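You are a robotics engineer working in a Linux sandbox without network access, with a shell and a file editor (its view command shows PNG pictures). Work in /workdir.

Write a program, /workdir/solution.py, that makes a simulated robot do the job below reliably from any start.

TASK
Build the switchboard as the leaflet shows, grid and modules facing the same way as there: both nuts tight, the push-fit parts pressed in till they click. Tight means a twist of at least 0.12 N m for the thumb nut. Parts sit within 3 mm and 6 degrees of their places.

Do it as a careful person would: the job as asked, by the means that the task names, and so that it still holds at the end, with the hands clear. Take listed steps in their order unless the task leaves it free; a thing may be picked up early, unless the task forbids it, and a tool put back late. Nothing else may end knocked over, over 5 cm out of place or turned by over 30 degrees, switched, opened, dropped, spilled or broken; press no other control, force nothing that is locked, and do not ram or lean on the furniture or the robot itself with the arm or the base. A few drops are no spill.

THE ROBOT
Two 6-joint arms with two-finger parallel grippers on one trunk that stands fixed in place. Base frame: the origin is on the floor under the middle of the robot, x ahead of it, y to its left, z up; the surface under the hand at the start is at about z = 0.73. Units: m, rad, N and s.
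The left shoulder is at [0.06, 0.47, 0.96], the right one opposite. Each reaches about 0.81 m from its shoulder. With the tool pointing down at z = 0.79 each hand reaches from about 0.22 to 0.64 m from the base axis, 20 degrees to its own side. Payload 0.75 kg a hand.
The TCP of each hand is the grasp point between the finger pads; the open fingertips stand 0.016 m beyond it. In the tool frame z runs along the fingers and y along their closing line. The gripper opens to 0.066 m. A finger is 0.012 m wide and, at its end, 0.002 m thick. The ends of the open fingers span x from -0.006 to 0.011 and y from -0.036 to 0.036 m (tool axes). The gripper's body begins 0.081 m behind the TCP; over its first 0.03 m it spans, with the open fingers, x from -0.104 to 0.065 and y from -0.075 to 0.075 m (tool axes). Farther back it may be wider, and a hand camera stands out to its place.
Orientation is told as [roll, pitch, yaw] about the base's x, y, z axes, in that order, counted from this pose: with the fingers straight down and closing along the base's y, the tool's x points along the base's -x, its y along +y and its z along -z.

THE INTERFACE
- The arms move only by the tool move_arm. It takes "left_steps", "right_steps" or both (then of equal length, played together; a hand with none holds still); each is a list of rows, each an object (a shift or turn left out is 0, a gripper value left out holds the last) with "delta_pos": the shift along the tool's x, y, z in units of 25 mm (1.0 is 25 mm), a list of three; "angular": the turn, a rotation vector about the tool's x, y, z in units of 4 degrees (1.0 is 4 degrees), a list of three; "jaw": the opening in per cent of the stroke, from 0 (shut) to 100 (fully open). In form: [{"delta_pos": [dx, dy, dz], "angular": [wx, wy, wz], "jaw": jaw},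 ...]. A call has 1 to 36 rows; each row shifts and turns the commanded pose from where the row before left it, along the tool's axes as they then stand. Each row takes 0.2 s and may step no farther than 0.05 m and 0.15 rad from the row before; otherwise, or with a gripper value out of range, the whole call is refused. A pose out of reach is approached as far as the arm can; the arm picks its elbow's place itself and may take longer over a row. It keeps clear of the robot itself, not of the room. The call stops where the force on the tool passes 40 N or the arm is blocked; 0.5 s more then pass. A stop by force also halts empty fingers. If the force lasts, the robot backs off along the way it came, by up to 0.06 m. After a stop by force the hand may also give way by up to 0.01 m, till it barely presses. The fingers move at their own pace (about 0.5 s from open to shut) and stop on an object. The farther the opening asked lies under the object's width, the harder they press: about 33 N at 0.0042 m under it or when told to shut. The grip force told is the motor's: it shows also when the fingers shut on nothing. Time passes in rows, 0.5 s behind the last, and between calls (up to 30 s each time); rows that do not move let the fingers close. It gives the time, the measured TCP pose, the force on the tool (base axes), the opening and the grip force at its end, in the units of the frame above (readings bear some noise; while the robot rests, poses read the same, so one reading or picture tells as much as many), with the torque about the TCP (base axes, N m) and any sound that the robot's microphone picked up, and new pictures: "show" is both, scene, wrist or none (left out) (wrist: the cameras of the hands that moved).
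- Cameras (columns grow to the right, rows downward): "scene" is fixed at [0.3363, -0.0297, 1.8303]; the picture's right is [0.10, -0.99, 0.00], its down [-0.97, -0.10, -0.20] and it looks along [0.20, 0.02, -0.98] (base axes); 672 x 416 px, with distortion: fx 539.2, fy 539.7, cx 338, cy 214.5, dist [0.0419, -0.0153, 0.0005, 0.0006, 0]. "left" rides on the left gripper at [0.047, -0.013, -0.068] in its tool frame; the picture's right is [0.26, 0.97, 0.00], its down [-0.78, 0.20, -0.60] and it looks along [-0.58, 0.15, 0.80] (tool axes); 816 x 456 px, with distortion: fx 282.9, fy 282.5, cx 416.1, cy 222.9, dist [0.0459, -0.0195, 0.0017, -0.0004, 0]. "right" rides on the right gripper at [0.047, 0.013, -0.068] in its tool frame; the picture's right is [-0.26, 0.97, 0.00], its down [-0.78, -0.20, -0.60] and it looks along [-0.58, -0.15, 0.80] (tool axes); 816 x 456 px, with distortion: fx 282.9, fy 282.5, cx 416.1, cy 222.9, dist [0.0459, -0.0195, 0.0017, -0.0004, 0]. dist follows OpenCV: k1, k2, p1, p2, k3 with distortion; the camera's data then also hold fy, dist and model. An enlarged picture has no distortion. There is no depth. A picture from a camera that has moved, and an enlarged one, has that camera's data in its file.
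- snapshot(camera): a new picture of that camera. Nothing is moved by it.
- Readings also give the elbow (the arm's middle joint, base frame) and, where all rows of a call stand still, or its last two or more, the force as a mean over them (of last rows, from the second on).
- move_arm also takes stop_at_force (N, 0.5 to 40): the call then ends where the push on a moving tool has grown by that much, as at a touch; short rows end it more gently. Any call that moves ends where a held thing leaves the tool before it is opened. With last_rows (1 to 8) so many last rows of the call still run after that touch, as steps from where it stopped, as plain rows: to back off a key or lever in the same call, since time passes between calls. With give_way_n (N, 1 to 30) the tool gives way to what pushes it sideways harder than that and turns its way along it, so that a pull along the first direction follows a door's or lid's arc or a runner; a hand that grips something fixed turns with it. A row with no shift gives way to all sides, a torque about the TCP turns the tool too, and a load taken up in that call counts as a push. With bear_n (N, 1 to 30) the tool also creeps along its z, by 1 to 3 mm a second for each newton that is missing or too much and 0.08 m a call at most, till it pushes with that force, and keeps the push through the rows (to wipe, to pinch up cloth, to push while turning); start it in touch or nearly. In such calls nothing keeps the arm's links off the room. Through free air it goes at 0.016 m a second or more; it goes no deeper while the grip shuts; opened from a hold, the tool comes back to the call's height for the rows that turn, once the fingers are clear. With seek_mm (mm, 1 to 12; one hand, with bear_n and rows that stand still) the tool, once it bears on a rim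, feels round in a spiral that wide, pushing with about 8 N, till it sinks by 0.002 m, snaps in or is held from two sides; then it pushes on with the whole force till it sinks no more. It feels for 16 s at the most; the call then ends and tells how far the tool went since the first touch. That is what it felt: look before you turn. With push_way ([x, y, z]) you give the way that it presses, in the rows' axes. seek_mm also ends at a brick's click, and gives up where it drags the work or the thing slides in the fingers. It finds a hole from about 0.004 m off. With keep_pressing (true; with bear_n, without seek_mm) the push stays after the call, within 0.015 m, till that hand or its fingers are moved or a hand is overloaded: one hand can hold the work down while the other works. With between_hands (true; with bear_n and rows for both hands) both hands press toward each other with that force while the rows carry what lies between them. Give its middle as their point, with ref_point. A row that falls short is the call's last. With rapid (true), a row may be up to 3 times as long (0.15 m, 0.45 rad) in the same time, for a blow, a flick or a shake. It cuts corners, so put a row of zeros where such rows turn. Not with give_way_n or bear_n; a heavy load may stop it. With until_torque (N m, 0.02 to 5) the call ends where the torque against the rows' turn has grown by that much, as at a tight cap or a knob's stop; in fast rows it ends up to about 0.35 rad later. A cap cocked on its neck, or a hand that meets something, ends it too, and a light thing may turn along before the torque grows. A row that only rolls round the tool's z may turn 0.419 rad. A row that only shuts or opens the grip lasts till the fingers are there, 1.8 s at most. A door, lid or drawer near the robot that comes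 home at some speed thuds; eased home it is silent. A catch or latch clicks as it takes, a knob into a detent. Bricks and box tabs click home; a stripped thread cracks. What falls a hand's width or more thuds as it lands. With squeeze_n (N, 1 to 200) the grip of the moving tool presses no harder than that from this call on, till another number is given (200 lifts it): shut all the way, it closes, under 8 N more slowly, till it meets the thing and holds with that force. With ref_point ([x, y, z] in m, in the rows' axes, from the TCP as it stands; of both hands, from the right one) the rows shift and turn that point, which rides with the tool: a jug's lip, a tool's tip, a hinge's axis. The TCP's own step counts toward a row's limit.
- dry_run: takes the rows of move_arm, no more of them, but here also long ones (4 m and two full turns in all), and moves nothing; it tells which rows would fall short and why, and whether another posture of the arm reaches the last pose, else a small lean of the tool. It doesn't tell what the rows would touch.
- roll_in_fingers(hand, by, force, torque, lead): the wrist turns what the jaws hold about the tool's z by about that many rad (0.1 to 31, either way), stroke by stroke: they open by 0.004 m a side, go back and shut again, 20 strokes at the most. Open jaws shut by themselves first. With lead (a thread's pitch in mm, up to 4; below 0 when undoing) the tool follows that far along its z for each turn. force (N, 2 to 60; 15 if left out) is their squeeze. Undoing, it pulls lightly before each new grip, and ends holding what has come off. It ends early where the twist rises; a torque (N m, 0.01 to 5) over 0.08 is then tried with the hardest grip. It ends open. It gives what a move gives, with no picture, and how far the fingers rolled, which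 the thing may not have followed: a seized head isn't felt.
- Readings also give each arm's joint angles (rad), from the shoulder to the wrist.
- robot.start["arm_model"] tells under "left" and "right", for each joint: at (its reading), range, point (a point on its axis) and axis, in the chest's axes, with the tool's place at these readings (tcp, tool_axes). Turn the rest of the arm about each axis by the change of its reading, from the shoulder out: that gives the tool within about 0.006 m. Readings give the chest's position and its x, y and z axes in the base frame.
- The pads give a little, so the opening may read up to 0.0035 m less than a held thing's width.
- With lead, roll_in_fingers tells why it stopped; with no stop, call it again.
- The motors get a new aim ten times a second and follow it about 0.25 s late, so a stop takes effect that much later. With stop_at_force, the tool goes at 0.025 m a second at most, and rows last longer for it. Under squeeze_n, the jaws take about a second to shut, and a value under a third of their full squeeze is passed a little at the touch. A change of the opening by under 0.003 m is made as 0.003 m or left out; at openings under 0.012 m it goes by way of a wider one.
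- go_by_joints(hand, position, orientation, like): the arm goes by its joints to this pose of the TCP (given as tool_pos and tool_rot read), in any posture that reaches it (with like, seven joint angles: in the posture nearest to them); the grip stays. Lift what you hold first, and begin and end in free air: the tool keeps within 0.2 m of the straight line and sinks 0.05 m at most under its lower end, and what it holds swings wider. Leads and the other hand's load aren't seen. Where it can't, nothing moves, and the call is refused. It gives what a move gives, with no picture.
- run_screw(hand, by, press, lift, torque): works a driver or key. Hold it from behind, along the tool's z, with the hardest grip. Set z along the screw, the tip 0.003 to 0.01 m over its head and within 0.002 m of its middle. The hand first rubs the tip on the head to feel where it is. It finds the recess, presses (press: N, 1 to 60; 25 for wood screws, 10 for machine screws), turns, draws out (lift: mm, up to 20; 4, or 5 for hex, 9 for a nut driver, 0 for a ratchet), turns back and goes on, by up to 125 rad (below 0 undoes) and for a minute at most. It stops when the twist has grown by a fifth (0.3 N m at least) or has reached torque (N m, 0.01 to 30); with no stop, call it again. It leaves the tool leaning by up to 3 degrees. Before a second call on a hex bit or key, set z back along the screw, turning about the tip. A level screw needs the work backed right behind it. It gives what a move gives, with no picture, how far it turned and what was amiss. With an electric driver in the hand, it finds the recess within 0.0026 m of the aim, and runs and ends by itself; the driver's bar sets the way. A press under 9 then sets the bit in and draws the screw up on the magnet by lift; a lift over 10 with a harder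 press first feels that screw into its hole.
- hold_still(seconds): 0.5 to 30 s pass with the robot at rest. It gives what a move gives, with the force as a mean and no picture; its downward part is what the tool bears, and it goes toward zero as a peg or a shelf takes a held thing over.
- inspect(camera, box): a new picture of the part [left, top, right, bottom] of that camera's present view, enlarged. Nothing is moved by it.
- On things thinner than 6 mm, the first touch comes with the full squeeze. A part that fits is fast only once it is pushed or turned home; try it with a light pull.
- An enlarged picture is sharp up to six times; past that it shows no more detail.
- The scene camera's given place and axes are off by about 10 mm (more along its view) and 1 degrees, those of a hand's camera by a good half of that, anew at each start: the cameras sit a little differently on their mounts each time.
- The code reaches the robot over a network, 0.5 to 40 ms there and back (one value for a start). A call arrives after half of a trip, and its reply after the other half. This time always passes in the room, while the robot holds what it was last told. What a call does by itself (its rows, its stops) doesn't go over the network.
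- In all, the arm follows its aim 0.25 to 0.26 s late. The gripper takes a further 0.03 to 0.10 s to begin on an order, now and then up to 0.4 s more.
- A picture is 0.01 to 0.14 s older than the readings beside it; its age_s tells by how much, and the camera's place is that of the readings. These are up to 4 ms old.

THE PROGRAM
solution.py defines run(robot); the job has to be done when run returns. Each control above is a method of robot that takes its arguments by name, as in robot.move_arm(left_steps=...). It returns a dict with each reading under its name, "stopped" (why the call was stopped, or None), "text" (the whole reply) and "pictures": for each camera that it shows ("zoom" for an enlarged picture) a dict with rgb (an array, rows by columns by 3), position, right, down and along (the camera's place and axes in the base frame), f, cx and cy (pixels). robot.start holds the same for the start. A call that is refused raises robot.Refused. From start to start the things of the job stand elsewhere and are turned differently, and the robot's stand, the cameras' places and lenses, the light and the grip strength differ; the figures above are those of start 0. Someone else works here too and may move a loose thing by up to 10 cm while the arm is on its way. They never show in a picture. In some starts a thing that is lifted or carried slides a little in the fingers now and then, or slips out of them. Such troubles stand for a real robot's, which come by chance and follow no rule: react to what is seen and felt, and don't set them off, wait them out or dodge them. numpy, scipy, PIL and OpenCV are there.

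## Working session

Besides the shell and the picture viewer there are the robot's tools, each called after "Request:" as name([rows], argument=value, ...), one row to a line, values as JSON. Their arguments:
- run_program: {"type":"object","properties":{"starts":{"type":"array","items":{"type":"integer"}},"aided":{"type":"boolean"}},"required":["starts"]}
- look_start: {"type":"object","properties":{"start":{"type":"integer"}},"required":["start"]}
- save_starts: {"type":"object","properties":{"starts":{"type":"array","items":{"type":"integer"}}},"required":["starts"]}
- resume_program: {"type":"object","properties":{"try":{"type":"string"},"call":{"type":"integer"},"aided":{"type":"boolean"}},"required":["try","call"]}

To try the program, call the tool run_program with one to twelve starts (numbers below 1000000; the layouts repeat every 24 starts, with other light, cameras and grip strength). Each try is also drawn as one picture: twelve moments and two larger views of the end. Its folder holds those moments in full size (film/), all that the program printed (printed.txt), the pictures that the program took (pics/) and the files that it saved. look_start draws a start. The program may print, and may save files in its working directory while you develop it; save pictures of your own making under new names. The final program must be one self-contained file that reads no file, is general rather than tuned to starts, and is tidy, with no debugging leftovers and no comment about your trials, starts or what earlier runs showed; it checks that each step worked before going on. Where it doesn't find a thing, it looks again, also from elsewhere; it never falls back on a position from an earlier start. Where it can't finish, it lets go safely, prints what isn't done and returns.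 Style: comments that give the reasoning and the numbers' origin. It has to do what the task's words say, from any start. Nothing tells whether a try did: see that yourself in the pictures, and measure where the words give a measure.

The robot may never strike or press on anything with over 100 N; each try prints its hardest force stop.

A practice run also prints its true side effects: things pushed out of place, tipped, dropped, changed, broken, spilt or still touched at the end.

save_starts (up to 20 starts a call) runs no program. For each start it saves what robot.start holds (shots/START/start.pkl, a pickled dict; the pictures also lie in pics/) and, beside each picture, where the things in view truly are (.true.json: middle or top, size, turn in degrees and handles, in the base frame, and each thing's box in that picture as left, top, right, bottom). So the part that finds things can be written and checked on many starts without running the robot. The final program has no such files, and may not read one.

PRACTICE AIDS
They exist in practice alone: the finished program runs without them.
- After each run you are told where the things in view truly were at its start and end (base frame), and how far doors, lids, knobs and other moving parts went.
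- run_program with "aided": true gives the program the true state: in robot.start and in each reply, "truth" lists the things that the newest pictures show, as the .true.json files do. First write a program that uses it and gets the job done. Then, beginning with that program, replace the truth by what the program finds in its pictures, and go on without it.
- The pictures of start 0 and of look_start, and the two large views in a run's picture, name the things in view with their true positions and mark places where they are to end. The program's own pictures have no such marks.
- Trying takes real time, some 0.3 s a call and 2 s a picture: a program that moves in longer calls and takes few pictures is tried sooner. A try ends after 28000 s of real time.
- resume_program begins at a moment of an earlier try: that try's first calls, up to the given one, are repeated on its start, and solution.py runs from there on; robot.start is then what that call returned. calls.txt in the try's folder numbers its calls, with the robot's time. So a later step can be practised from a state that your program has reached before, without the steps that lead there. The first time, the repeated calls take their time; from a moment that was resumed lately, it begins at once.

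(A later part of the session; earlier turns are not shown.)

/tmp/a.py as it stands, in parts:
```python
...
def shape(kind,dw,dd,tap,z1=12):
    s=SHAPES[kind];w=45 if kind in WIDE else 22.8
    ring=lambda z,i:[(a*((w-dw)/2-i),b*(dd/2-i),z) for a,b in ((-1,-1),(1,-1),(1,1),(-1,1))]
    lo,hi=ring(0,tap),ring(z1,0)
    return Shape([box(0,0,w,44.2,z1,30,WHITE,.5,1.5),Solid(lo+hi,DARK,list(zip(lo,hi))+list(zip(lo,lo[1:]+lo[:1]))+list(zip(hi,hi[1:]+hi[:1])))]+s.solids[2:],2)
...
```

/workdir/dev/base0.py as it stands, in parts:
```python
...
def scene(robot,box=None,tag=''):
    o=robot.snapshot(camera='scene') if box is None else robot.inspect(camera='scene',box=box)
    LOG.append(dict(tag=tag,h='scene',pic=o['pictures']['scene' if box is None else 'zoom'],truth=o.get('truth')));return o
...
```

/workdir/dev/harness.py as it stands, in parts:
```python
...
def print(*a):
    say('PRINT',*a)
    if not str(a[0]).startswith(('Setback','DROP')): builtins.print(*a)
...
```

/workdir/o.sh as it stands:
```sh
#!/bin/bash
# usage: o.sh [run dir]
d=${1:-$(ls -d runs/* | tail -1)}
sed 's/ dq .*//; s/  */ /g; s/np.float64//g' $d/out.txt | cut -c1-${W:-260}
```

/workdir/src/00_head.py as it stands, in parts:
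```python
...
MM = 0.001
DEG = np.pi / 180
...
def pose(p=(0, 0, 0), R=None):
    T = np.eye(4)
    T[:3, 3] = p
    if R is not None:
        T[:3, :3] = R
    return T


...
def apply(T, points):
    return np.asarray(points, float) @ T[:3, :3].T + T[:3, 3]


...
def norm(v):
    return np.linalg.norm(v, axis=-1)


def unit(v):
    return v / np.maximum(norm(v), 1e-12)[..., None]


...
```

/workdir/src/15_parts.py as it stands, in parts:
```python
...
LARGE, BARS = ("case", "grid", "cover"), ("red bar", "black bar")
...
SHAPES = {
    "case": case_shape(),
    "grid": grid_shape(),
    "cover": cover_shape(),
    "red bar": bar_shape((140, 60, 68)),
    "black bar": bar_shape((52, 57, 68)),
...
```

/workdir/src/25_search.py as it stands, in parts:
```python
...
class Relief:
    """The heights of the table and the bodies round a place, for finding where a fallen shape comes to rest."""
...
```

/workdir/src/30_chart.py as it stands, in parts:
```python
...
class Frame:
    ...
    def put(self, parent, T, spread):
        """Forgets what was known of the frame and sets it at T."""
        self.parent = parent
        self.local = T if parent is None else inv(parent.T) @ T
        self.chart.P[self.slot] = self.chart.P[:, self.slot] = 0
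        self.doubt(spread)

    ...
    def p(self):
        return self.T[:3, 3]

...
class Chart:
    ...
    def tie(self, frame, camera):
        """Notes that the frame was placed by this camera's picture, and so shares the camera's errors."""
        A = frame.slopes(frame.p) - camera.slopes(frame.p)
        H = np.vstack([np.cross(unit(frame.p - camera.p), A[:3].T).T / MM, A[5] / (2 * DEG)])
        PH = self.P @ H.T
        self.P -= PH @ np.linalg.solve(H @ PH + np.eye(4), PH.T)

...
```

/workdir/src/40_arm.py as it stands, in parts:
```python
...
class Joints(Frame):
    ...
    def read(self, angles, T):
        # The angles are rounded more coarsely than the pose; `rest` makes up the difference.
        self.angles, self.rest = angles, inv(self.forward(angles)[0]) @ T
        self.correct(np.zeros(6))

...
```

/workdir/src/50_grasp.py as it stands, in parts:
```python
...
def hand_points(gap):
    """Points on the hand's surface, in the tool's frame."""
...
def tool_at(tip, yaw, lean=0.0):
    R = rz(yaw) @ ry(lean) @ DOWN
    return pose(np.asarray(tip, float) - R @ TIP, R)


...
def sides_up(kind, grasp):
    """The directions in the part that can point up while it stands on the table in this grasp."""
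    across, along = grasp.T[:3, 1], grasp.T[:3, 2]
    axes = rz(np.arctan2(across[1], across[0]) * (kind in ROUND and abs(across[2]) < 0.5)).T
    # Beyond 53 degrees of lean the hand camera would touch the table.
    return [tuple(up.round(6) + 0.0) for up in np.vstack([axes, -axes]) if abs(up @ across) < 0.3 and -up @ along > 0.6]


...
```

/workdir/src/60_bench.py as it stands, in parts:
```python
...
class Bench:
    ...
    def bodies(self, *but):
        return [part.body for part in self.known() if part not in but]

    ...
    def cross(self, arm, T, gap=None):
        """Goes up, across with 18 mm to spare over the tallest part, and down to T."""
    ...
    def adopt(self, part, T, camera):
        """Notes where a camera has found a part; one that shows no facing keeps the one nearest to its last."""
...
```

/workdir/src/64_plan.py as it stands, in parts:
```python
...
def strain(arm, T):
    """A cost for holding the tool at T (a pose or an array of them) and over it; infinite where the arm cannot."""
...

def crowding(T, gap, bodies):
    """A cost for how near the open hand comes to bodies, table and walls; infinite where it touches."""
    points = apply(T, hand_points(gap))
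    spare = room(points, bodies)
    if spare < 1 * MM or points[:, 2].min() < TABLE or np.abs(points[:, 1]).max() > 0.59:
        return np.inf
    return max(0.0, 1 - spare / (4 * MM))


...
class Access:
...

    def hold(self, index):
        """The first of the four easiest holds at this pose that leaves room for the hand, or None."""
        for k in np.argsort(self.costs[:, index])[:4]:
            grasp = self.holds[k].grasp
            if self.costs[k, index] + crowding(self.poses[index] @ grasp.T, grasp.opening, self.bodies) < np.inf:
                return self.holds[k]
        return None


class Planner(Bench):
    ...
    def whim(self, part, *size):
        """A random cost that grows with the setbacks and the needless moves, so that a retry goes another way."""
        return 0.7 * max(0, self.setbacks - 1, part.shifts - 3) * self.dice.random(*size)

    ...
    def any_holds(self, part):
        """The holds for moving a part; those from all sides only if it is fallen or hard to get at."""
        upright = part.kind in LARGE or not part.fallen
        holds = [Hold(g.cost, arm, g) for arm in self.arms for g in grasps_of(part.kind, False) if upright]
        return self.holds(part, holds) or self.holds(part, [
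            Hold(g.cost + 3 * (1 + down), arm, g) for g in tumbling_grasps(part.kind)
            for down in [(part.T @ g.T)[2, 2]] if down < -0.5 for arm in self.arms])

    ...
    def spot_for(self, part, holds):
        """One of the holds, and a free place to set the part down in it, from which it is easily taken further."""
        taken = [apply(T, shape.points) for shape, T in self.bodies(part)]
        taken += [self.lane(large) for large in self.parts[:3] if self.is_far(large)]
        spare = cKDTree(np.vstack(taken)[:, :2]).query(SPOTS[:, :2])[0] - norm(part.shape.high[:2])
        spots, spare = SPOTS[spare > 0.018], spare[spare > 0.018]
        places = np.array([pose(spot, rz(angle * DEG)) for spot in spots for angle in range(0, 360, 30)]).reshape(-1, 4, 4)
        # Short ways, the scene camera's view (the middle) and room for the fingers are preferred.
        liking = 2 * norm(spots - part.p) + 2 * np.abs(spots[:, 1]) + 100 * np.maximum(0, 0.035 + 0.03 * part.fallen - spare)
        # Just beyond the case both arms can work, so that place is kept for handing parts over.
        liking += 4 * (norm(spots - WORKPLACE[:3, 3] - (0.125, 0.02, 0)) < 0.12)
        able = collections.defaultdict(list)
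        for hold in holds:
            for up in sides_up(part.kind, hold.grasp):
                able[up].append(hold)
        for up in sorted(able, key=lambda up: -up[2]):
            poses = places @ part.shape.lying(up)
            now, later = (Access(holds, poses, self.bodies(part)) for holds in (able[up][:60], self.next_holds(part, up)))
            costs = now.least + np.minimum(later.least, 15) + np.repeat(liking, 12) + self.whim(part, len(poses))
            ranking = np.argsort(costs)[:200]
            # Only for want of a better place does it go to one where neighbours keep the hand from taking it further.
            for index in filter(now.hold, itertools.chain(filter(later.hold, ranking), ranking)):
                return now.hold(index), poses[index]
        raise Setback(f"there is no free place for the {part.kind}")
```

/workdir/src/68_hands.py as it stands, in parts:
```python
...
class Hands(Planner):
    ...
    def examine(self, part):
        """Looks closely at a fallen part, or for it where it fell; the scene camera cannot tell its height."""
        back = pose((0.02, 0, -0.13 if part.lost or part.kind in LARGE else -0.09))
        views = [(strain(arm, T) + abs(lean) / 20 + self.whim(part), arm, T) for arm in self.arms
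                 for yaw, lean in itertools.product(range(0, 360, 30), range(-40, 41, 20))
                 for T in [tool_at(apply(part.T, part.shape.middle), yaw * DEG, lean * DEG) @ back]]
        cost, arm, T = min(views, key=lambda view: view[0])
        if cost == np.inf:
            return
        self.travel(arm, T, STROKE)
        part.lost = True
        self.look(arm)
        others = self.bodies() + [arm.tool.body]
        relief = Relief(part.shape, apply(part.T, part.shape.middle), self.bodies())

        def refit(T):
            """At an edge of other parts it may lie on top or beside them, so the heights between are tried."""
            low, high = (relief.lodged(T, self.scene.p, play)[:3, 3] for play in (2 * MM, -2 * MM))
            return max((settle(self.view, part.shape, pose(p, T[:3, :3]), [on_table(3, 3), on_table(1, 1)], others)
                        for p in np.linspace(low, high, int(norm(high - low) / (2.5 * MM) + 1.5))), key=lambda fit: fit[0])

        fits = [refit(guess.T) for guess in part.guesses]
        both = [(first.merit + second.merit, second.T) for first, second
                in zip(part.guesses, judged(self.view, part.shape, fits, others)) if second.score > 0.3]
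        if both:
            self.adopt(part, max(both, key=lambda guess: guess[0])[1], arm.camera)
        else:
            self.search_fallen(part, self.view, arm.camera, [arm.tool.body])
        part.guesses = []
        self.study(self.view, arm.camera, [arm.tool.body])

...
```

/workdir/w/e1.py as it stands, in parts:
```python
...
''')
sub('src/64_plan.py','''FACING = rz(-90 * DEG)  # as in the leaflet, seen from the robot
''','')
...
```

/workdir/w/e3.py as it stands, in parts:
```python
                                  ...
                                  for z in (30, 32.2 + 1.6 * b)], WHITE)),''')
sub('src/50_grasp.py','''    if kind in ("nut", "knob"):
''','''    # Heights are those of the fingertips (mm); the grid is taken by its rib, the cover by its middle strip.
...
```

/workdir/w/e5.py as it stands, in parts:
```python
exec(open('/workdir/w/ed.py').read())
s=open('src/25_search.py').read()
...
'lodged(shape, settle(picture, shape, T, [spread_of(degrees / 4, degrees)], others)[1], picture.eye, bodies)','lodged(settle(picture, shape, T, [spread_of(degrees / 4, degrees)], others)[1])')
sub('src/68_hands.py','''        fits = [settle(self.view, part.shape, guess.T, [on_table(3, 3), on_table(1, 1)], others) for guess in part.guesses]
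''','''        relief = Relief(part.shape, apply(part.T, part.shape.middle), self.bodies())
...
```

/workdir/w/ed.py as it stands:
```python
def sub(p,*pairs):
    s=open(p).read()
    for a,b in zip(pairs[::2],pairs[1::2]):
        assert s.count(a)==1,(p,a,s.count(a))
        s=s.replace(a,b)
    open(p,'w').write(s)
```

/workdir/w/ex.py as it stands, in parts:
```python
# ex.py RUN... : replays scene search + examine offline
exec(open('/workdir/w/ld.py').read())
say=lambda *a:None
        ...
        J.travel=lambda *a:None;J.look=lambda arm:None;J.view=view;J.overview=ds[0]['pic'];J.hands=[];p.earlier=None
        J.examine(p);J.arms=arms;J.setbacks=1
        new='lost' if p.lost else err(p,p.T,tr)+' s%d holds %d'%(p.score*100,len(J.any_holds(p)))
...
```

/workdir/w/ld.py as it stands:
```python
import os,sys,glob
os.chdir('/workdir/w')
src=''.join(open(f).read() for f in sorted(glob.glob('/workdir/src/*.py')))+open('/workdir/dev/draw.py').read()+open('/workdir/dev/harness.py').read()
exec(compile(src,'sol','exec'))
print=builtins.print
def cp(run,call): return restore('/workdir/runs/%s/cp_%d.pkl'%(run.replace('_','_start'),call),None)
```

```bash
cd /workdir && cat dev/harness.py; cat w/slip.py; cat ps.sh rs.sh sel.sh
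```

```text
# ---------------------------------------------------------------- development harness
import pickle, io, os, re, sys, time, builtins, traceback
np.set_printoptions(precision=2,suppress=True,linewidth=220)
class DEV:
    f=None;calls=0;t=0;job=None;truth=[];log=[];npic=0;loud=True
def say(*a):
    if DEV.f is None: DEV.f=open('out.txt','w')
    builtins.print('%4d %6.1f'%(DEV.calls,DEV.t),*a,file=DEV.f,flush=True)
def print(*a):
    say('PRINT',*a)
    if not str(a[0]).startswith(('Setback','DROP')): builtins.print(*a)
class Proxy:
    def __init__(s,robot): s.r=robot;s.start=robot.start;s.Refused=robot.Refused
    def __getattr__(s,name):
        def call(**kw):
            DEV.calls+=1
            o=getattr(s.r,name)(**kw)
            DEV.t=o.get('t',DEV.t)
            if o.get('truth') and o.get('pictures'): DEV.truth=o['truth']
            if name not in('snapshot','inspect'):
                extra=[l for l in o['text'].split('\n') if l.strip() and not re.match(r'(left|right)(_| joints allow)|chest|head pan|t:|stops so far',l)]
                if o['stopped'] or name not in('move_arm','go_by_joints','hold_still') or extra or name=='move_arm' and len(kw)>1 or any('sound' in l or 'heard' in l for l in extra): say('   ',name,{k:v for k,v in kw.items() if 'steps' not in k and k not in('position','orientation','like')},'|',o['stopped'],'|',' / '.join(extra)[:400])
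            return o
        return call
class Pk(pickle.Pickler):
    def persistent_id(s,o):
        if isinstance(o,Proxy): return 'robot'
        if isinstance(o,Picture): return 'none'
        if isinstance(o,type) and globals().get(o.__name__) is o and o.__module__==Pk.__module__: return 'c:'+o.__name__
        if isinstance(o,Shape): return 's:'+next((k for k,v in SHAPES.items() if v is o),'')
def checkpoint(tag):
    say('=====',tag)
    with open('cp_%d.pkl'%DEV.calls,'wb') as f: Pk(f).dump(DEV.job)
def restore(path,robot):
    class U(pickle.Unpickler):
        def persistent_load(s,i): return robot if i=='robot' else None if i=='none' else globals()[i[2:]] if i[0]=='c' else SHAPES.get(i[2:])
    DEV.job=U(open(path,'rb')).load();DEV.calls=int(re.findall(r'cp_(\d+)',path)[0])
    for p in DEV.job.parts: p.__dict__.setdefault('shifts',0)
    for a in DEV.job.arms: a.tool.shape=finger_shape(round(a.gap,4))
    return DEV.job
def wrap_method(cls,name,after=None,before=None):
    f=getattr(cls,name)
    def g(self,*a,**k):
        b=before(self,*a,**k) if before else None
        r=f(self,*a,**k)
        if after: after(self,r,b,*a,**k)
        return r
    setattr(cls,name,g)
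def _sent(arm,r,b,rows,*a,**k):
    tip=apply(arm.tool.T,TIP)
    if DEV.loud: say('  ',arm.side[0],'%2d'%len(rows),'tip',np.round((tip-[0,0,TABLE])*1e3,1),'err',np.round(twist_of(arm.tool.T@inv(arm.goal),tip)*U6,1),'F',arm.force,'Tz',arm.torque[2],'gap %.1f'%(arm.gap*1e3),'dq',np.round((arm.angles-arm.aim)*1e3).astype(int),'way',np.round(arm.way,1),'trim',np.round(arm.trim*1e3).astype(int))
    DEV.log.append(dict(call=DEV.calls,h=arm.side,command=arm.command,reading=arm.reading,aim=arm.aim,way=arm.way,trim=arm.trim.copy(),true=arm.angles,n=len(rows),F=arm.force))
wrap_method(Arm,'send',_sent)
wrap_method(Arm,'land',lambda arm,r,b,T,*a,**k:say('   land',arm.side[0],'tip',np.round((apply(arm.tool.T,TIP)-[0,0,TABLE])*1e3,1),'miss',np.round(twist_of(arm.tool.T@inv(T),apply(T,TIP))*U6,1),'F',arm.force,'trim',np.round(arm.trim*U6,1),'dq',arm.angles))
def _learnt(chart,scores,T0,picture,camera,frames,hiding=()):
    say('   look',np.round(twist_of(camera.T@inv(T0),apply(T0,[0,0,.09]))*U6,1),' '.join('%s:%d'%(getattr(f,'kind','fingers')[:3],v*100) for f,v in scores.items()),*['HELD %s'%np.round(np.r_[f.local[:3,3],Rotation.from_matrix(DOWN@f.local[:3,:3]).as_euler('zyx')[::-1]]*U6,1) for f in frames if f.parent is camera.parent and f.parent is not None])
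    cv2.imwrite('v%04d.jpg'%DEV.calls,picture.rgb.astype(np.uint8)[:,:,::-1],[cv2.IMWRITE_JPEG_QUALITY,96])
    DEV.log.append(dict(call=DEV.calls,pic={k:v for k,v in picture.__dict__.items() if k not in('rgb','blurs')},parts=[(getattr(f,'kind',None),f.T,scores.get(f)) for f in frames],tool=None if camera.parent is None else camera.parent.T,gap=next((a.gap for a in DEV.job.arms if a.camera is camera),None),truth=DEV.truth))
wrap_method(Chart,'learn',_learnt,lambda chart,picture,camera,*a:camera.T)
def truth(kind=None):
    DEV.job.robot.snapshot(camera='scene')
    for t in DEV.truth:
        if kind and any(k in t['name'] for k in kind.split()): say('   TRUTH',t['name'],t['centre'],t.get('yaw'),t.get('tilt'),t.get('foot_top_z'))
def told(kind):
    for t in DEV.truth:
        if any(k in t['name'] for k in kind.split()): say('   TRUTH',t['name'],t['centre'],t.get('yaw'),t.get('tilt'),t.get('foot_top_z'))
def _announce(name):
    def before(self,*a,**k):
        d=lambda x: '%s@(%d,%d)'%(x.kind,*(x.p[:2]*1e3)) if isinstance(x,Part) else x.side if isinstance(x,Arm) else '%s c%.1f lean%d w%d'%(x.arm.side,x.cost,round(180-tilt_of(x.grasp.T)/DEG),x.grasp.width*1e3) if isinstance(x,Hold) else str(np.round(x[:3,3]*1e3)) if isinstance(x,np.ndarray) and x.shape==(4,4) else ''
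        say('##',name,*map(d,a))
    return before
for _n in 'pick set_down pull_in survey calibrate insert press tighten free_hands examine'.split(): wrap_method(Builder,_n,None,_announce(_n))
wrap_method(Hands,'search',lambda s,r,b,*a:say('## search',b,'still lost',[p.kind for p in s.parts if p.lost]),lambda s,*a:[p.kind for p in s.parts if p.lost])
_tn=tumbled_near
def tumbled_near(picture,kind,place,bodies,hiding):
    t0=time.process_time();R=_tn(picture,kind,place,bodies,hiding);r=tuple(max(R,key=lambda g:g.merit,default=(0,0,0,None))[1:]);DEV.npic+=1
    tr=[t for t in DEV.truth if short(t['name'])==kind and norm((t['centre']-place)[:2])<.05]
    say('   tumbled',DEV.npic,kind,np.round(place*1e3),'%d %d'%(r[0]*100,r[1]*100),*([np.round(apply(r[2],SHAPES[kind].middle)*1e3),'tilt %d'%(tilt_of(r[2])/DEG)] if r[2] is not None else []),'TRUE',[(t['centre'],t.get('tilt')) for t in tr],'%.0fs'%(time.process_time()-t0))
    d={k:v for k,v in picture.__dict__.items() if k!='blurs'};d['rgb']=d['rgb'].astype(np.uint8)
    name=lambda sh:next((k for k,v in SHAPES.items() if v is sh),'block' if sh is HAND_BLOCK else next((a.gap for a in DEV.job.arms if a.tool.shape is sh),None))
    pickle.dump(dict(pic=d,kind=kind,place=place,bodies=[(name(s),T) for s,T in bodies],hiding=[(name(s),T) for s,T in hiding],truth=tr,result=r),open('tn_%04d_%d.pkl'%(DEV.calls,DEV.npic),'wb'))
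    return R
wrap_method(Builder,'adopt',lambda J,r,b,part,T,cam:say('   adopt',part.kind,np.round(apply(T,part.shape.middle)*1e3),'up',T[2,:3]) if DEV.calls>45 else 0)
def rel(J,part,seat):
    D=inv(J.case.T@seat)@part.T;say('   REL',np.round(np.r_[D[:3,3],turn_of(D)]*U6,1))
def _rel(J,r,b,arm,part,*a):
    try: D=inv(J.home_of(part))@part.T
    except (StopIteration,TypeError): return
    if norm(D[:2,3])<.01: say('   REL',part.kind,np.round(np.r_[D[:3,3],Rotation.from_matrix(D[:3,:3]).as_euler('zyx')[::-1]]*U6,1))
wrap_method(Builder,'regard',_rel);wrap_method(Builder,'expect',_rel)
def _adv(J):
    if len(J.to_do)<=getattr(DEV,'until',-1): raise Enough
    if DEV.truth: truth();audit(J)
    checkpoint('advance %d %s'%(len(STEPS)-len(J.to_do),J.to_do[0][0]))
wrap_method(Builder,'advance',None,_adv)
wrap_method(Builder,'free_hands',lambda J,r,b:checkpoint('freed'))
wrap_method(Builder,'insert',None,lambda J,*a:checkpoint('insert'))
wrap_method(Builder,'withdraw',lambda J,r,b,arm,part,home:[say('   TRUTH',t['name'],t['centre'],t.get('yaw'),t.get('tilt'),t.get('foot_top_z')) for t in DEV.truth if short(t['name'])==part.kind and norm(t['centre']-part.p)<.03])
def audit(J):
    TR=[(short(t['name']),t) for t in DEV.truth if short(t['name']) in SHAPES];out=[]
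    for p in J.known():
        c=[(norm(apply(p.T,p.shape.middle)-t['centre']),t) for k,t in TR if k==p.kind]
        if c:
            e,t=min(c,key=lambda c:c[0]);dy=0 if p.kind in ROUND else wrap(yaw_of(p.T)-t.get('yaw',0)*DEG)/DEG
            if e>.012 or abs(dy)>3: out.append('%s %.0fmm %.0fdeg'%(p.kind,e*1e3,dy))
    say('   AUDIT',out)
def run(robot):
    DEV.truth=robot.start.get('truth',[]);t0=time.time()
    try: main(Proxy(robot))
    except Enough: print('enough')
    except Exception: say(traceback.format_exc());builtins.print(traceback.format_exc()[-120:])
    finally:
        if DEV.job is not None: checkpoint('end')
        pickle.dump(DEV.log,open('log.pkl','wb'));say('real %.0f s, cpu %.0f s'%(time.time()-t0,time.process_time()))
class Enough(Exception): pass
def resumed(robot):
    L=[l.split() for l in open('/workdir/w/resume.txt')]
    f,n=min(L,key=lambda l:abs(max(a.reply['t'] for a in restore(l[0],robot).arms)-robot.start['t']))
    J=restore(f,robot);DEV.until=len(J.to_do)-int(n);say('resumed',f);return J
_cross=Bench.cross
def cross(J,arm,T,gap=None):
    load=J.held(arm)
    if load and not load.fallen and DEV.rng.random()<DEV.odds.get(load.kind,.12) and DEV.dropped.count(load.kind)<1+(load.kind=='nut'):
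        def follow(poses,gap=None):
            del arm.follow
            k=int(DEV.rng.uniform(2,len(poses)-3)) if DEV.rng.random()<.5 else min(len(poses)-1,int(DEV.rng.uniform(3,9)))
            rows=[row for U in poses[:k+3] for row in arm.rows_to(arm.order_for(arm.angles_for(U)))]
            rows[k]=dict(rows[k],jaw=min(100,100*(arm.gap+.008)/STROKE));arm.send(rows);arm.grip(0)
            DEV.dropped.append(load.kind);print('DROP',load.kind,np.round(apply(arm.tool.T,TIP)*1e3));return False
        arm.follow=follow
    return _cross(J,arm,T,gap)
Bench.cross=cross
def main(robot):
    DEV.rng=np.random.default_rng(int(abs(robot.start['left_tool_pos'][0]*1e4+robot.start['pictures']['scene']['f']*100)))
    DEV.odds={'grid':.4,'cover':.5,'nut':.35,'knob':.5,'red bar':.2,'black bar':.2};DEV.dropped=[]
    J=DEV.job=Builder(robot);J.prepare();J.build();J.retire();print('left to do',len(J.to_do))
for d in runs/$1_*; do echo "--- $d"; W=170 ./o.sh $d | grep -E 'PRINT|Error|Refused|real|passed its limit|out of reach' | sed 's/^ //' | cut -d' ' -f1,4- | sed 's/Setback: the/!/; s/ slipped out of the fingers./~/; s/ is not where it was./?/' | grep -v '~' | cut -c1-60 | awk '{k=$0; sub(/^[0-9]+ /,"",k); if(k==p) printf "+"; else printf "|%s",$0; p=k}'; echo; done
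#!/bin/bash
# usage: [X=exp.py] rs.sh RUN_START:CALL[:steps] ...  -> prepares resumed builds
rm -f w/resume.txt
for a in "$@"; do IFS=: read r c n <<< "$a"; f=/workdir/runs/${r/_/_start}/cp_$c.pkl; ls $f; echo $f ${n:-99} >> w/resume.txt; done
./mk.sh ${X:-dev/full.py}
W=${W:-170} ./o.sh runs/$1 | awk -v a=$2 -v b=$3 '$1>=a && $1<=b'
```

```bash
cd /workdir && export OMP_NUM_THREADS=1 && ./sel.sh 044_start108 585 602 | cut -c1-200; python w/ex.py 044_108:595; python - <<'E'
import cv2
a=cv2.imread('/workdir/runs/044_start108/v0597.jpg');print(a.shape);cv2.imwrite('/workdir/w/a.png',a)
E
```

```text
 585 585.9 tumbled 6 nut [338. -76. 770.] 61 53 [337. -73. 770.] tilt 89 TRUE [([0.339, -0.075, 0.777], 90)] 1s
 586 585.9 tumbled 7 nut [332. -63. 740.] 39 54 [341. -69. 770.] tilt 0 TRUE [([0.339, -0.075, 0.777], 90)] 1s
 587 585.9 tumbled 8 nut [ 451. -203. 727.] 0 0 TRUE [] 0s
 588 585.9 tumbled 9 nut [372. -67. 740.] 24 51 [359. -60. 770.] tilt 89 TRUE [([0.339, -0.075, 0.777], 90)] 1s
 589 585.9 tumbled 10 nut [804. 148. 741.] 39 14 [807. 156. 738.] tilt 89 TRUE [] 0s
 590 585.9 tumbled 11 nut [816. -56. 741.] 25 12 [833. -63. 735.] tilt 0 TRUE [] 0s
 590 585.9 adopt nut [337. -73. 770.] up [ 1. -0. 0.]
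 590 585.9 ## search ['nut'] still lost []
 591 585.9 look [-0. 0.1 -0. -0. -0. -0. ] cas:64 gri:80 out:94 red:79 bla:89 nut:83 nut:55
 592 585.9 look [ 0. -0. 0. 0. 0. 0.] cov:90 reg:93 pil:91 fus:89
 593 585.9 look [-0. 0. 0. -0. -0. 0.] cas:58 gri:73 out:97 out:90 swi:92 swi:93 swi:86
 594 585.9 look [ 0. 0. -0. -0. 0. -0.] swi:95
 595 585.9 look [ 0. 0. 0. -0. 0. -0.] cas:74 gri:88 reg:98 kno:93 nut:82
 595 585.9 ## examine nut@(342,-75)
 596 595.4 r 15 tip [330.1 -88. 128.6] err [ 3.2 2.7 0.5 0.2 -0.2 -0.2] F [-2.3 -3.1 -0.2] Tz 0.02 gap 65.9
 597 595.4 look [ 0. 0.1 0.2 -0.1 -0. -0. ] cas:66 gri:68 cov:47 out:95 out:94 reg:89 swi:84 swi:72 red:88 bla:85 kno:84
 597 595.4 adopt nut [337. -72. 770.] up [ 1. 0. -0.]
 597 595.4 look [ 0. 0. 0. -0. 0. -0.] cas:68 gri:68 cov:47 out:95 out:94 reg:89 swi:84 swi:72 red:89 bla:86 kno:83 nut:88
 598 595.4 AUDIT []
 598 595.4 ===== advance 3 nut
 598 595.4 PRINT Setback: the nut cannot be gripped where it lies.
 598 595.4 ## free_hands
 599 597.3 move_arm {'squeeze_n': 200} | None | 
 599 597.3 r 1 tip [330.1 -87.4 128.7] err [ 3.2 3.2 0.2 0.2 -0.2 -0.2] F [-1.5 -2.7 -0.2] Tz 0.01 gap 65.9
 600 598.8 r 5 tip [327.9 -88.9 167.8] err [ 1.1 1.8 -0.7 -0. -0. -0.1] F [ 0.3 0.1 -0.6] Tz 0.01 gap 65.9
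 600 598.8 ===== freed
 600 598.8 ## survey
 601 602.4 r 15 tip [ 330.5 -488.9 140.4] err [0.5 1.1 0.4 0. 0.5 0.2] F [ 3.7 -0.2 -1.3] Tz -0.03 gap 65.9
     [-1  0  0] t90/90 [2.08 0.56 0.76]
     [-1  0  0] t89/90 [2.07 0.58 0.75]
     [-1 -1  0] t90/90 [2.05 0.56 0.75]
     [0 0 0] t90/90 [2.05 0.55 0.75]
     [0 0 2] t99/90 [2.04 0.45 0.79]
044_108 595 nut | old [ 1  1 -7] t91/90 s88 | scene [-1  0  0] t90/90 | new [  3   3 -13] t91/90 s88 holds 0 7s
(456, 816, 3)
```

View /workdir/w/a.png

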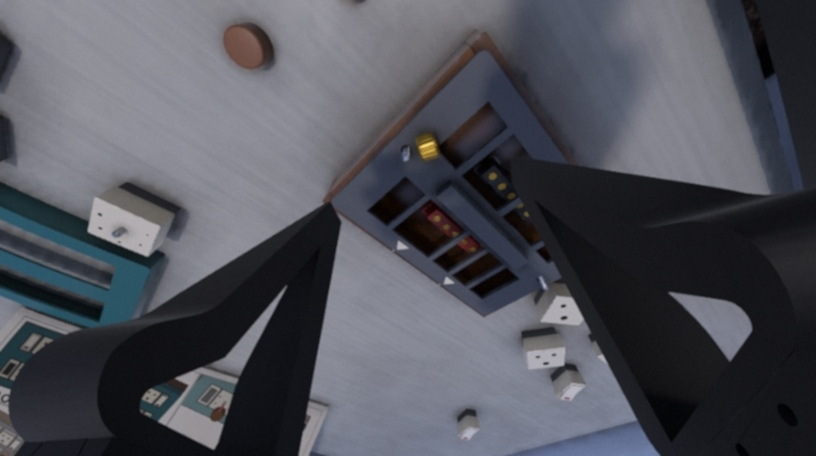

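```bash
cd /workdir && export OMP_NUM_THREADS=1 && sed 's/^        J.examine(p);/        _s=settle\n        def settle(pic,sh,T,sp,o=()):\n            r=_s(pic,sh,T,sp,o);print("      settle",err(p,T,tr),"->",err(p,r[1],tr),round(r[0],2));return r\n        _a=J.adopt\n        J.adopt=lambda part,T,c:(print("  adopt",err(p,T,tr)),_a(part,T,c))\n        print("parallax",np.arccos(unit(p.p-J.scene.p)@unit(p.p-view.eye))\/DEG)\n        J.examine(p);settle=_s;/' w/ex.py > w/ex2.py && python w/ex2.py 044_108:595 044_110:615
```

```text
     [-1  0  0] t90/90 [2.08 0.56 0.76]
     [-1  0  0] t89/90 [2.07 0.58 0.75]
     [-1 -1  0] t90/90 [2.05 0.56 0.75]
     [0 0 0] t90/90 [2.05 0.55 0.75]
     [0 0 2] t99/90 [2.04 0.45 0.79]
parallax 39.847791843570235
      settle [-1  0  0] t90/90 -> [-1  0  0] t90/90 0.55
      settle [-1  0  0] t89/90 -> [0 0 0] t90/90 0.58
      settle [-1 -1  0] t90/90 -> [0 0 0] t89/90 0.57
      settle [0 0 0] t90/90 -> [-1  0  0] t89/90 0.42
      settle [0 0 1] t99/90 -> [ 0 -1  1] t99/90 0.61
  adopt [0 0 0] t90/90
044_108 595 nut | old [ 1  1 -7] t91/90 s88 | scene [-1  0  0] t90/90 | new [  3   3 -13] t91/90 s88 holds 0 6s
     [-1  1  5] t28/36 [2.3  0.61 0.84]
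     [-1  1  5] t28/36 [2.28 0.61 0.83]
     [-1  1  5] t41/36 [2.16 0.52 0.82]
     [-1  1  5] t41/36 [2.15 0.51 0.82]
     [-1  1  6] t37/36 [2.14 0.51 0.82]
     [0 2 6] t23/36 [1.91 0.44 0.73]
     [0 2 5] t0/36 [1.8  0.45 0.67]
     [0 3 4] t9/36 [1.78 0.41 0.69]
parallax 27.98196950478499
      settle [-1  1  5] t28/36 -> [-2 -2  5] t28/36 0.58
      settle [-1  1  2] t28/36 -> [-1  0  2] t28/36 0.64
      settle [-1  1 -1] t28/36 -> [ 0  1 -1] t28/36 0.71
      settle [ 0  0 -3] t28/36 -> [ 1  2 -3] t28/36 0.78
      settle [-1  1  5] t28/36 -> [-2 -2  5] t28/36 0.58
      settle [-1  1  2] t28/36 -> [-1 -1  2] t28/36 0.62
      settle [-1  1 -1] t28/36 -> [ 0  1 -1] t28/36 0.71
      settle [ 0  0 -3] t28/36 -> [ 1  2 -3] t28/36 0.78
      settle [-1  1  5] t41/36 -> [-2 -1  5] t41/36 0.67
      settle [-1  1  3] t41/36 -> [-1  0  3] t41/36 0.73
      settle [-1  0  0] t41/36 -> [0 0 0] t41/36 0.77
      settle [-1  0 -3] t41/36 -> [ 0  1 -3] t41/36 0.78
      settle [-1  1  5] t41/36 -> [-2 -1  5] t41/36 0.65
      settle [-1  1  3] t41/36 -> [-1  0  3] t41/36 0.72
      settle [-1  0  0] t41/36 -> [0 0 0] t41/36 0.76
      settle [-1  0 -2] t41/36 -> [ 0  1 -2] t41/36 0.77
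      settle [-1  1  5] t37/36 -> [-2 -1  5] t37/36 0.62
      settle [-1  1  3] t37/36 -> [-1 -1  3] t37/36 0.69
      settle [-1  1  1] t37/36 -> [-1  0  1] t37/36 0.72
      settle [-1  0 -1] t37/36 -> [ 0  1 -1] t37/36 0.76
      settle [ 0  0 -3] t37/36 -> [ 0  2 -3] t37/36 0.78
      settle [0 2 6] t23/36 -> [-2 -1  6] t23/36 0.51
      settle [0 1 3] t23/36 -> [-1  0  3] t23/36 0.57
      settle [0 1 1] t23/36 -> [0 0 1] t23/36 0.61
      settle [ 0  0 -2] t23/36 -> [ 0  1 -2] t23/36 0.65
      settle [ 1  0 -4] t23/36 -> [ 1  2 -4] t23/36 0.67
      settle [0 2 5] t0/36 -> [-2 -1  5] t0/36 0.54
      settle [0 2 2] t0/36 -> [-1 -1  2] t0/36 0.59
      settle [ 0  1 -1] t0/36 -> [ 0  0 -1] t0/36 0.63
      settle [ 1  1 -4] t0/36 -> [ 1  1 -4] t0/36 0.64
      settle [ 1  0 -6] t0/36 -> [ 1  2 -6] t0/36 0.64
      settle [-1  3  5] t9/36 -> [-2 -2  5] t9/36 0.5
      settle [0 2 2] t9/36 -> [-1 -1  2] t9/36 0.55
      settle [0 2 0] t9/36 -> [0 0 0] t9/36 0.58
      settle [ 0  1 -3] t9/36 -> [ 0  1 -3] t9/36 0.61
      settle [ 1  1 -5] t9/36 -> [ 1  2 -5] t9/36 0.62
  adopt [ 0  1 -3] t41/36
044_110 615 nut | old [ 0  1 -3] t36/36 s86 | scene [-1  1  5] t28/36 | new [ 1  2 -4] t36/36 s86 holds 78 2s
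```

```bash
cd /workdir && export OMP_NUM_THREADS=1 && mkdir -p w/bak6 && cp src/*.py w/bak6/ && python - <<'E'
exec(open('/workdir/w/ed.py').read())
sub('src/68_hands.py','''        back = pose((0.02, 0, -0.13 if part.lost or part.kind in LARGE else -0.09))
        views = [(strain(arm, T) + abs(lean) / 20 + self.whim(part), arm, T) for arm in self.arms
                 for yaw, lean in itertools.product(range(0, 360, 30), range(-40, 41, 20))
                 for T in [tool_at(apply(part.T, part.shape.middle), yaw * DEG, lean * DEG) @ back]]
''','''        middle, views = apply(part.T, part.shape.middle), []
        back = pose((0.02, 0, -0.13 if part.lost or part.kind in LARGE else -0.09))
        for arm, yaw, lean in itertools.product(self.arms, range(0, 360, 30), range(-40, 41, 20)):
            T = tool_at(middle, yaw * DEG, lean * DEG) @ back
            # The more the two cameras' lines of sight cross, the better they give the height.
            crossing = norm(np.cross(unit(middle - self.scene.p), unit(middle - (T @ arm.mount)[:3, 3])))
            views.append((strain(arm, T) + abs(lean) / 20 - 5 * min(crossing, 0.5) + self.whim(part), arm, T))
''','''        relief = Relief(part.shape, apply(part.T, part.shape.middle), self.bodies())
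''','''        relief = Relief(part.shape, middle, self.bodies())
''','''            self.adopt(part, max(both, key=lambda guess: guess[0])[1], arm.camera)
''','''            self.adopt(part, max(both, key=lambda guess: guess[0])[1], arm.camera)
            self.chart.tie(part, self.scene)
''')
sub('src/50_grasp.py','''    across, along = grasp.T[:3, 1], grasp.T[:3, 2]
''','''    across, along, hand = grasp.T[:3, 1], grasp.T[:3, 2], apply(grasp.T, hand_points(grasp.opening))
''','''    # Beyond 53 degrees of lean the hand camera would touch the table.
    return [tuple(up.round(6) + 0.0) for up in np.vstack([axes, -axes]) if abs(up @ across) < 0.3 and -up @ along > 0.6]
''','''    # The tool leans by 53 degrees at most, and no part of the hand may touch the table.
    return [tuple(up.round(6) + 0.0) for up in np.vstack([axes, -axes])
            if abs(up @ across) < 0.3 and -up @ along > 0.6 and (hand @ up).min() > (SHAPES[kind].hull @ up).min()]
''')
E
python w/ex.py 044_108:595 044_110:615 044_111 044_112:817:888 044_113:948 044_114 044_108:514 044_110:1468:1544 | grep -v '^    '
cat > w/t.py <<'E'
exec(open('/workdir/w/ld.py').read())
say=lambda *a:None
import glob
for run,calls in (('044_110',[1642,1673,1721,1746,1783,1808,1845]),('044_109',[1697,1726,1751,1784,1812,1842])):
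  for c in calls:
    J=cp(run,c);p=next(p for p in J.parts if p.kind=='knob');t0=time.time()
    H=J.any_holds(p);h,T=J.spot_for(p,H)
    print(run,c,np.round(p.p*1e3),'up',p.T[:3,2],len(H),'->',h.arm.side,'w%d'%(h.grasp.width*1e3),np.round(T[:3,3]*1e3),T[:3,2],'%.1fs'%(time.time()-t0))
    for k in range(4):
        if T[2,2]>.9: break
        p.put(None,T,np.zeros(6));H=J.any_holds(p);h,T=J.spot_for(p,H);print('      then',h.arm.side,'w%d'%(h.grasp.width*1e3),np.round(T[:3,3]*1e3),T[:3,2])
E
python w/t.py
```

```text
044_108 595 nut | old [ 1  1 -7] t91/90 s88 | scene [-1  0  0] t90/90 | new [ 1  0 -1] t93/90 s64 holds 32 7s
044_110 615 nut | old [ 0  1 -3] t36/36 s86 | scene [-1  1  5] t28/36 | new [ 0  1 -3] t37/36 s85 holds 91 3s
044_111 347 black bar | old [ 0  4 -8] t49/48 s45 | scene [1 1 1] t48/48 | new [1 1 0] t50/48 s77 holds 20 7s
044_112 817 outlet | old [-22   0 -32] t89/40 s46 | scene [ 0 -1 -2] t40/40 | new [ 0 -1  0] t40/40 s96 holds 27 12s
044_112 888 outlet | old [ -9 -22  -9] t87/39 s65 | scene [ 0  0 -1] t38/39 | new [0 0 1] t39/39 s96 holds 30 21s
044_113 948 switch | old [ 1 -2  8] t76/90 s87 | scene [ 0 -1 -2] t89/90 | new [0 0 2] t89/90 s79 holds 26 10s
044_114 237 red bar | old [ 2 -1 -9] t126/57 s78 | scene [-1  0  0] t128/57 | new [ 0  0 -1] t126/57 s87 holds 4 8s
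044_114 259 red bar | old [ 1  1 -9] t127/57 s76 | scene [-1  1  0] t126/57 | new [0 0 0] t125/57 s79 holds 8 8s
044_108 514 grid | old [-1  0  0] t11/11 s76 | scene [-1  0  0] t10/11 | new [-1  0  0] t10/11 s75 holds 29 31s
044_110 1468 cover | old [0 1 1] t2/3 s72 | scene [-1  2 11] t0/3 | new [0 1 1] t2/3 s71 holds 68 37s
044_110 1544 cover | old [0 0 0] t9/9 s80 | scene [0 1 4] t9/9 | new [ 0  0 -1] t9/9 s79 holds 68 30s
044_110 1642 [530. -30. 744.] up [ 0.01  0.01 -1.  ] 20 -> right w23 [ 433. -246.  742.] [-0.5   0.87  0.  ] 0.3s
      then right w23 [ 410. -220.  730.] [0. 0. 1.]
044_110 1673 [ 435. -225.  742.] up [-0.55  0.84 -0.02] 49 -> right w14 [ 410. -247.  742.] [0. 1. 0.] 0.5s
      then right w23 [ 370. -240.  730.] [0. 0. 1.]
044_110 1721 [ 436. -224.  742.] up [-0.52  0.85 -0.02] 50 -> right w14 [ 410. -247.  742.] [0. 1. 0.] 0.5s
      then right w23 [ 370. -240.  730.] [0. 0. 1.]
044_110 1746 [ 503. -159.  742.] up [-0.85  0.53 -0.01] 42 -> right w22 [ 510. -153.  742.] [-0. -1.  0.] 0.4s
      then right w23 [ 390. -200.  730.] [0. 0. 1.]
044_110 1783 [ 517. -184.  742.] up [-0.88  0.48 -0.03] 41 -> right w14 [ 476. -203.  742.] [-0.87  0.5   0.  ] 0.5s
      then right w23 [ 450. -180.  730.] [0. 0. 1.]
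044_110 1808 [ 475. -204.  743.] up [-0.86  0.51 -0.01] 53 -> right w23 [ 467. -194.  742.] [ 0.5  -0.87  0.  ] 0.5s
      then right w23 [ 350. -220.  730.] [0. 0. 1.]
044_110 1845 [ 477. -226.  743.] up [-0.46  0.88 -0.04] 50 -> right w23 [ 450. -240.  730.] [0. 0. 1.] 2.8s
044_109 1697 [419. -57. 803.] up [-0.01  0.04 -1.  ] 149 -> right w23 [ 387. -214.  742.] [ 0.5  -0.87  0.  ] 0.5s
      then right w23 [ 390. -220.  730.] [0. 0. 1.]
044_109 1726 [ 415. -224.  742.] up [-0.55  0.83 -0.03] 48 -> right w14 [ 410. -247.  742.] [0. 1. 0.] 0.5s
      then right w23 [ 410. -240.  730.] [0. 0. 1.]
044_109 1751 [ 385. -228.  742.] up [ 0.04  1.   -0.  ] 68 -> right w22 [ 324. -223.  742.] [0.87 0.5  0.  ] 0.6s
      then right w23 [ 330. -200.  730.] [0. 0. 1.]
044_109 1784 [ 371. -226.  742.] up [0.02 1.   0.  ] 66 -> right w22 [ 324. -223.  742.] [0.87 0.5  0.  ] 0.6s
      then right w23 [ 330. -200.  730.] [0. 0. 1.]
044_109 1812 [ 366. -228.  742.] up [ 0.09  0.99 -0.08] 66 -> right w22 [ 344. -243.  742.] [0.87 0.5  0.  ] 0.5s
      then right w23 [ 310. -180.  730.] [0. 0. 1.]
044_109 1842 [ 351. -249.  742.] up [ 0.51  0.86 -0.05] 69 -> right w23 [ 350. -240.  730.] [0. 0. 1.] 2.6s
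```

```bash
cd /workdir && export OMP_NUM_THREADS=1 && python - <<'E'
exec(open('/workdir/w/ed.py').read())
sub('src/64_plan.py','''def crowding(T, gap, bodies):
''','''def crowding(T, gap, bodies, least=1 * MM):
''','''    if spare < 1 * MM or points''','''    if spare < least or points''',
'''    def hold(self, index):
''','''    def hold(self, index, least=1 * MM):
''','''grasp.opening, self.bodies) < np.inf:''','''grasp.opening, self.bodies, least) < np.inf:''',
'''            # Only for want of a better place does it go to one where neighbours keep the hand from taking it further.
            for index in filter(now.hold, itertools.chain(filter(later.hold, ranking), ranking)):
''','''            # On its side the part may roll a little, so the hand should then have room to spare.
            roomy = (index for index in ranking if up[2] < 0.5 and later.hold(index, 18 * MM))
            # Only for want of a better place does it go to one where neighbours keep the hand from taking it further.
            for index in filter(now.hold, itertools.chain(roomy, filter(later.hold, ranking), ranking)):
''')
E
python w/t.py; ./ps.sh 044
```

```text
044_110 1642 [530. -30. 744.] up [ 0.01  0.01 -1.  ] 20 -> right w23 [ 407. -234.  742.] [ 0.5  -0.87  0.  ] 0.4s
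      then right w23 [ 370. -220.  730.] [0. 0. 1.]
044_110 1673 [ 435. -225.  742.] up [-0.55  0.84 -0.02] 49 -> right w14 [ 430. -267.  742.] [0. 1. 0.] 0.5s
      then right w23 [ 410. -240.  730.] [0. 0. 1.]
044_110 1721 [ 436. -224.  742.] up [-0.52  0.85 -0.02] 50 -> right w14 [ 430. -267.  742.] [0. 1. 0.] 0.6s
      then right w23 [ 410. -240.  730.] [0. 0. 1.]
044_110 1746 [ 503. -159.  742.] up [-0.85  0.53 -0.01] 42 -> right w22 [ 510. -153.  742.] [-0. -1.  0.] 0.5s
      then right w23 [ 390. -200.  730.] [0. 0. 1.]
044_110 1783 [ 517. -184.  742.] up [-0.88  0.48 -0.03] 41 -> right w14 [ 533. -286.  742.] [-0.5   0.87  0.  ] 0.5s
      then right w23 [ 550. -300.  730.] [0. 0. 1.]
044_110 1808 [ 475. -204.  743.] up [-0.86  0.51 -0.01] 53 -> right w23 [ 467. -194.  742.] [ 0.5  -0.87  0.  ] 0.6s
      then right w23 [ 350. -220.  730.] [0. 0. 1.]
044_110 1845 [ 477. -226.  743.] up [-0.46  0.88 -0.04] 50 -> right w23 [ 450. -240.  730.] [0. 0. 1.] 2.9s
044_109 1697 [419. -57. 803.] up [-0.01  0.04 -1.  ] 149 -> right w23 [ 387. -214.  742.] [ 0.5  -0.87  0.  ] 0.5s
      then right w23 [ 390. -220.  730.] [0. 0. 1.]
044_109 1726 [ 415. -224.  742.] up [-0.55  0.83 -0.03] 48 -> right w14 [ 410. -267.  742.] [0. 1. 0.] 0.6s
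      then right w23 [ 370. -260.  730.] [0. 0. 1.]
044_109 1751 [ 385. -228.  742.] up [ 0.04  1.   -0.  ] 68 -> right w22 [ 344. -243.  742.] [0.87 0.5  0.  ] 0.6s
      then right w23 [ 330. -200.  730.] [0. 0. 1.]
044_109 1784 [ 371. -226.  742.] up [0.02 1.   0.  ] 66 -> right w22 [ 344. -243.  742.] [0.87 0.5  0.  ] 0.6s
      then right w23 [ 330. -200.  730.] [0. 0. 1.]
044_109 1812 [ 366. -228.  742.] up [ 0.09  0.99 -0.08] 66 -> right w22 [ 344. -243.  742.] [0.87 0.5  0.  ] 0.6s
      then right w23 [ 310. -180.  730.] [0. 0. 1.]
044_109 1842 [ 351. -249.  742.] up [ 0.51  0.86 -0.05] 69 -> right w23 [ 350. -240.  730.] [0. 0. 1.] 2.8s
--- runs/044_start108
|233 ! red bar?|495 DROP grid [ 7. -6.] -3|575 DROP nut [-2. 1.] 0|598 ! nut cannot be gripped where it lies.|1175 DROP regulator [ 7. -9.] -3|1193 ! regulator cannot be gripped where it lies.++++++++|1252 left to do 9|1252 1995 s, cpu 116 s
--- runs/044_start109
|63 ! nut?|540 DROP nut [ 0. -27.] -6|1462 DROP cover [ -2. -17.] -2|1499 DROP cover [-4. 5.] 1|1533 DROP cover [ 2. -1.] 0|1588 ! cover is not in the fingers as it should be.|1680 DROP knob [ 7. -9.] 3|1905 left to do 0|1905 3344 s, cpu 351 s
--- runs/044_start110
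|144 ! black bar?|523 DROP grid [4. 1.] 0|602 DROP nut [0. 1.] 1|1289 DROP pilot [-11. 32.] -1|1453 DROP cover [17. -9.] -1|1485 DROP cover [4. 0.] 0|1530 DROP cover [1. 1.] 0|1630 DROP knob [ 2. -1.] 1|1905 left to do 0|1905 3287 s, cpu 344 s
--- runs/044_start111
|332 DROP black bar [ 0. -2.] 0|350 ! black bar cannot be gripped where it lies.++++++++|409 left to do 15|409 598 s, cpu 35 s
--- runs/044_start112
|409 DROP grid [-1. 1.] 0|804 DROP outlet [9. 3.] 0|820 ! outlet cannot be gripped where it lies.|833 ! outlet?|874 ! outlet is not to be seen.|895 ! outlet?|940 ! fingers did not get round the outlet.|941 {'squeeze_n': 200} | None | right hand out of reach, app|959 ! outlet cannot be gripped where it lies.+++|980 left to do 10|980 2340 s, cpu 519 s
--- runs/044_start113
|935 DROP switch [2. 2.] -3|969 {'hand': 'left'} | stopped (left hand): the force on the|1018 ! switch?+|1440 DROP cover [10. 1.] -5|1482 ! cover is not to be seen.|1515 DROP cover [-7. -8.] -2|1547 DROP cover [-0. -2.] -1|1579 ! fingers did not close on the cover.|1590 ! cover?|1680 left to do 0|1680 3503 s, cpu 624 s
--- runs/044_start114
|218 DROP red bar [-2. -0.] 0|240 ! red bar cannot be gripped where it lies.++++++++|326 left to do 16|326 441 s, cpu 38 s
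--- runs/044_start115
|319 DROP black bar [ -2. -14.] 3|337 ! black bar cannot be gripped where it lies.++++++++|396 left to do 15|396 544 s, cpu 38 s
```

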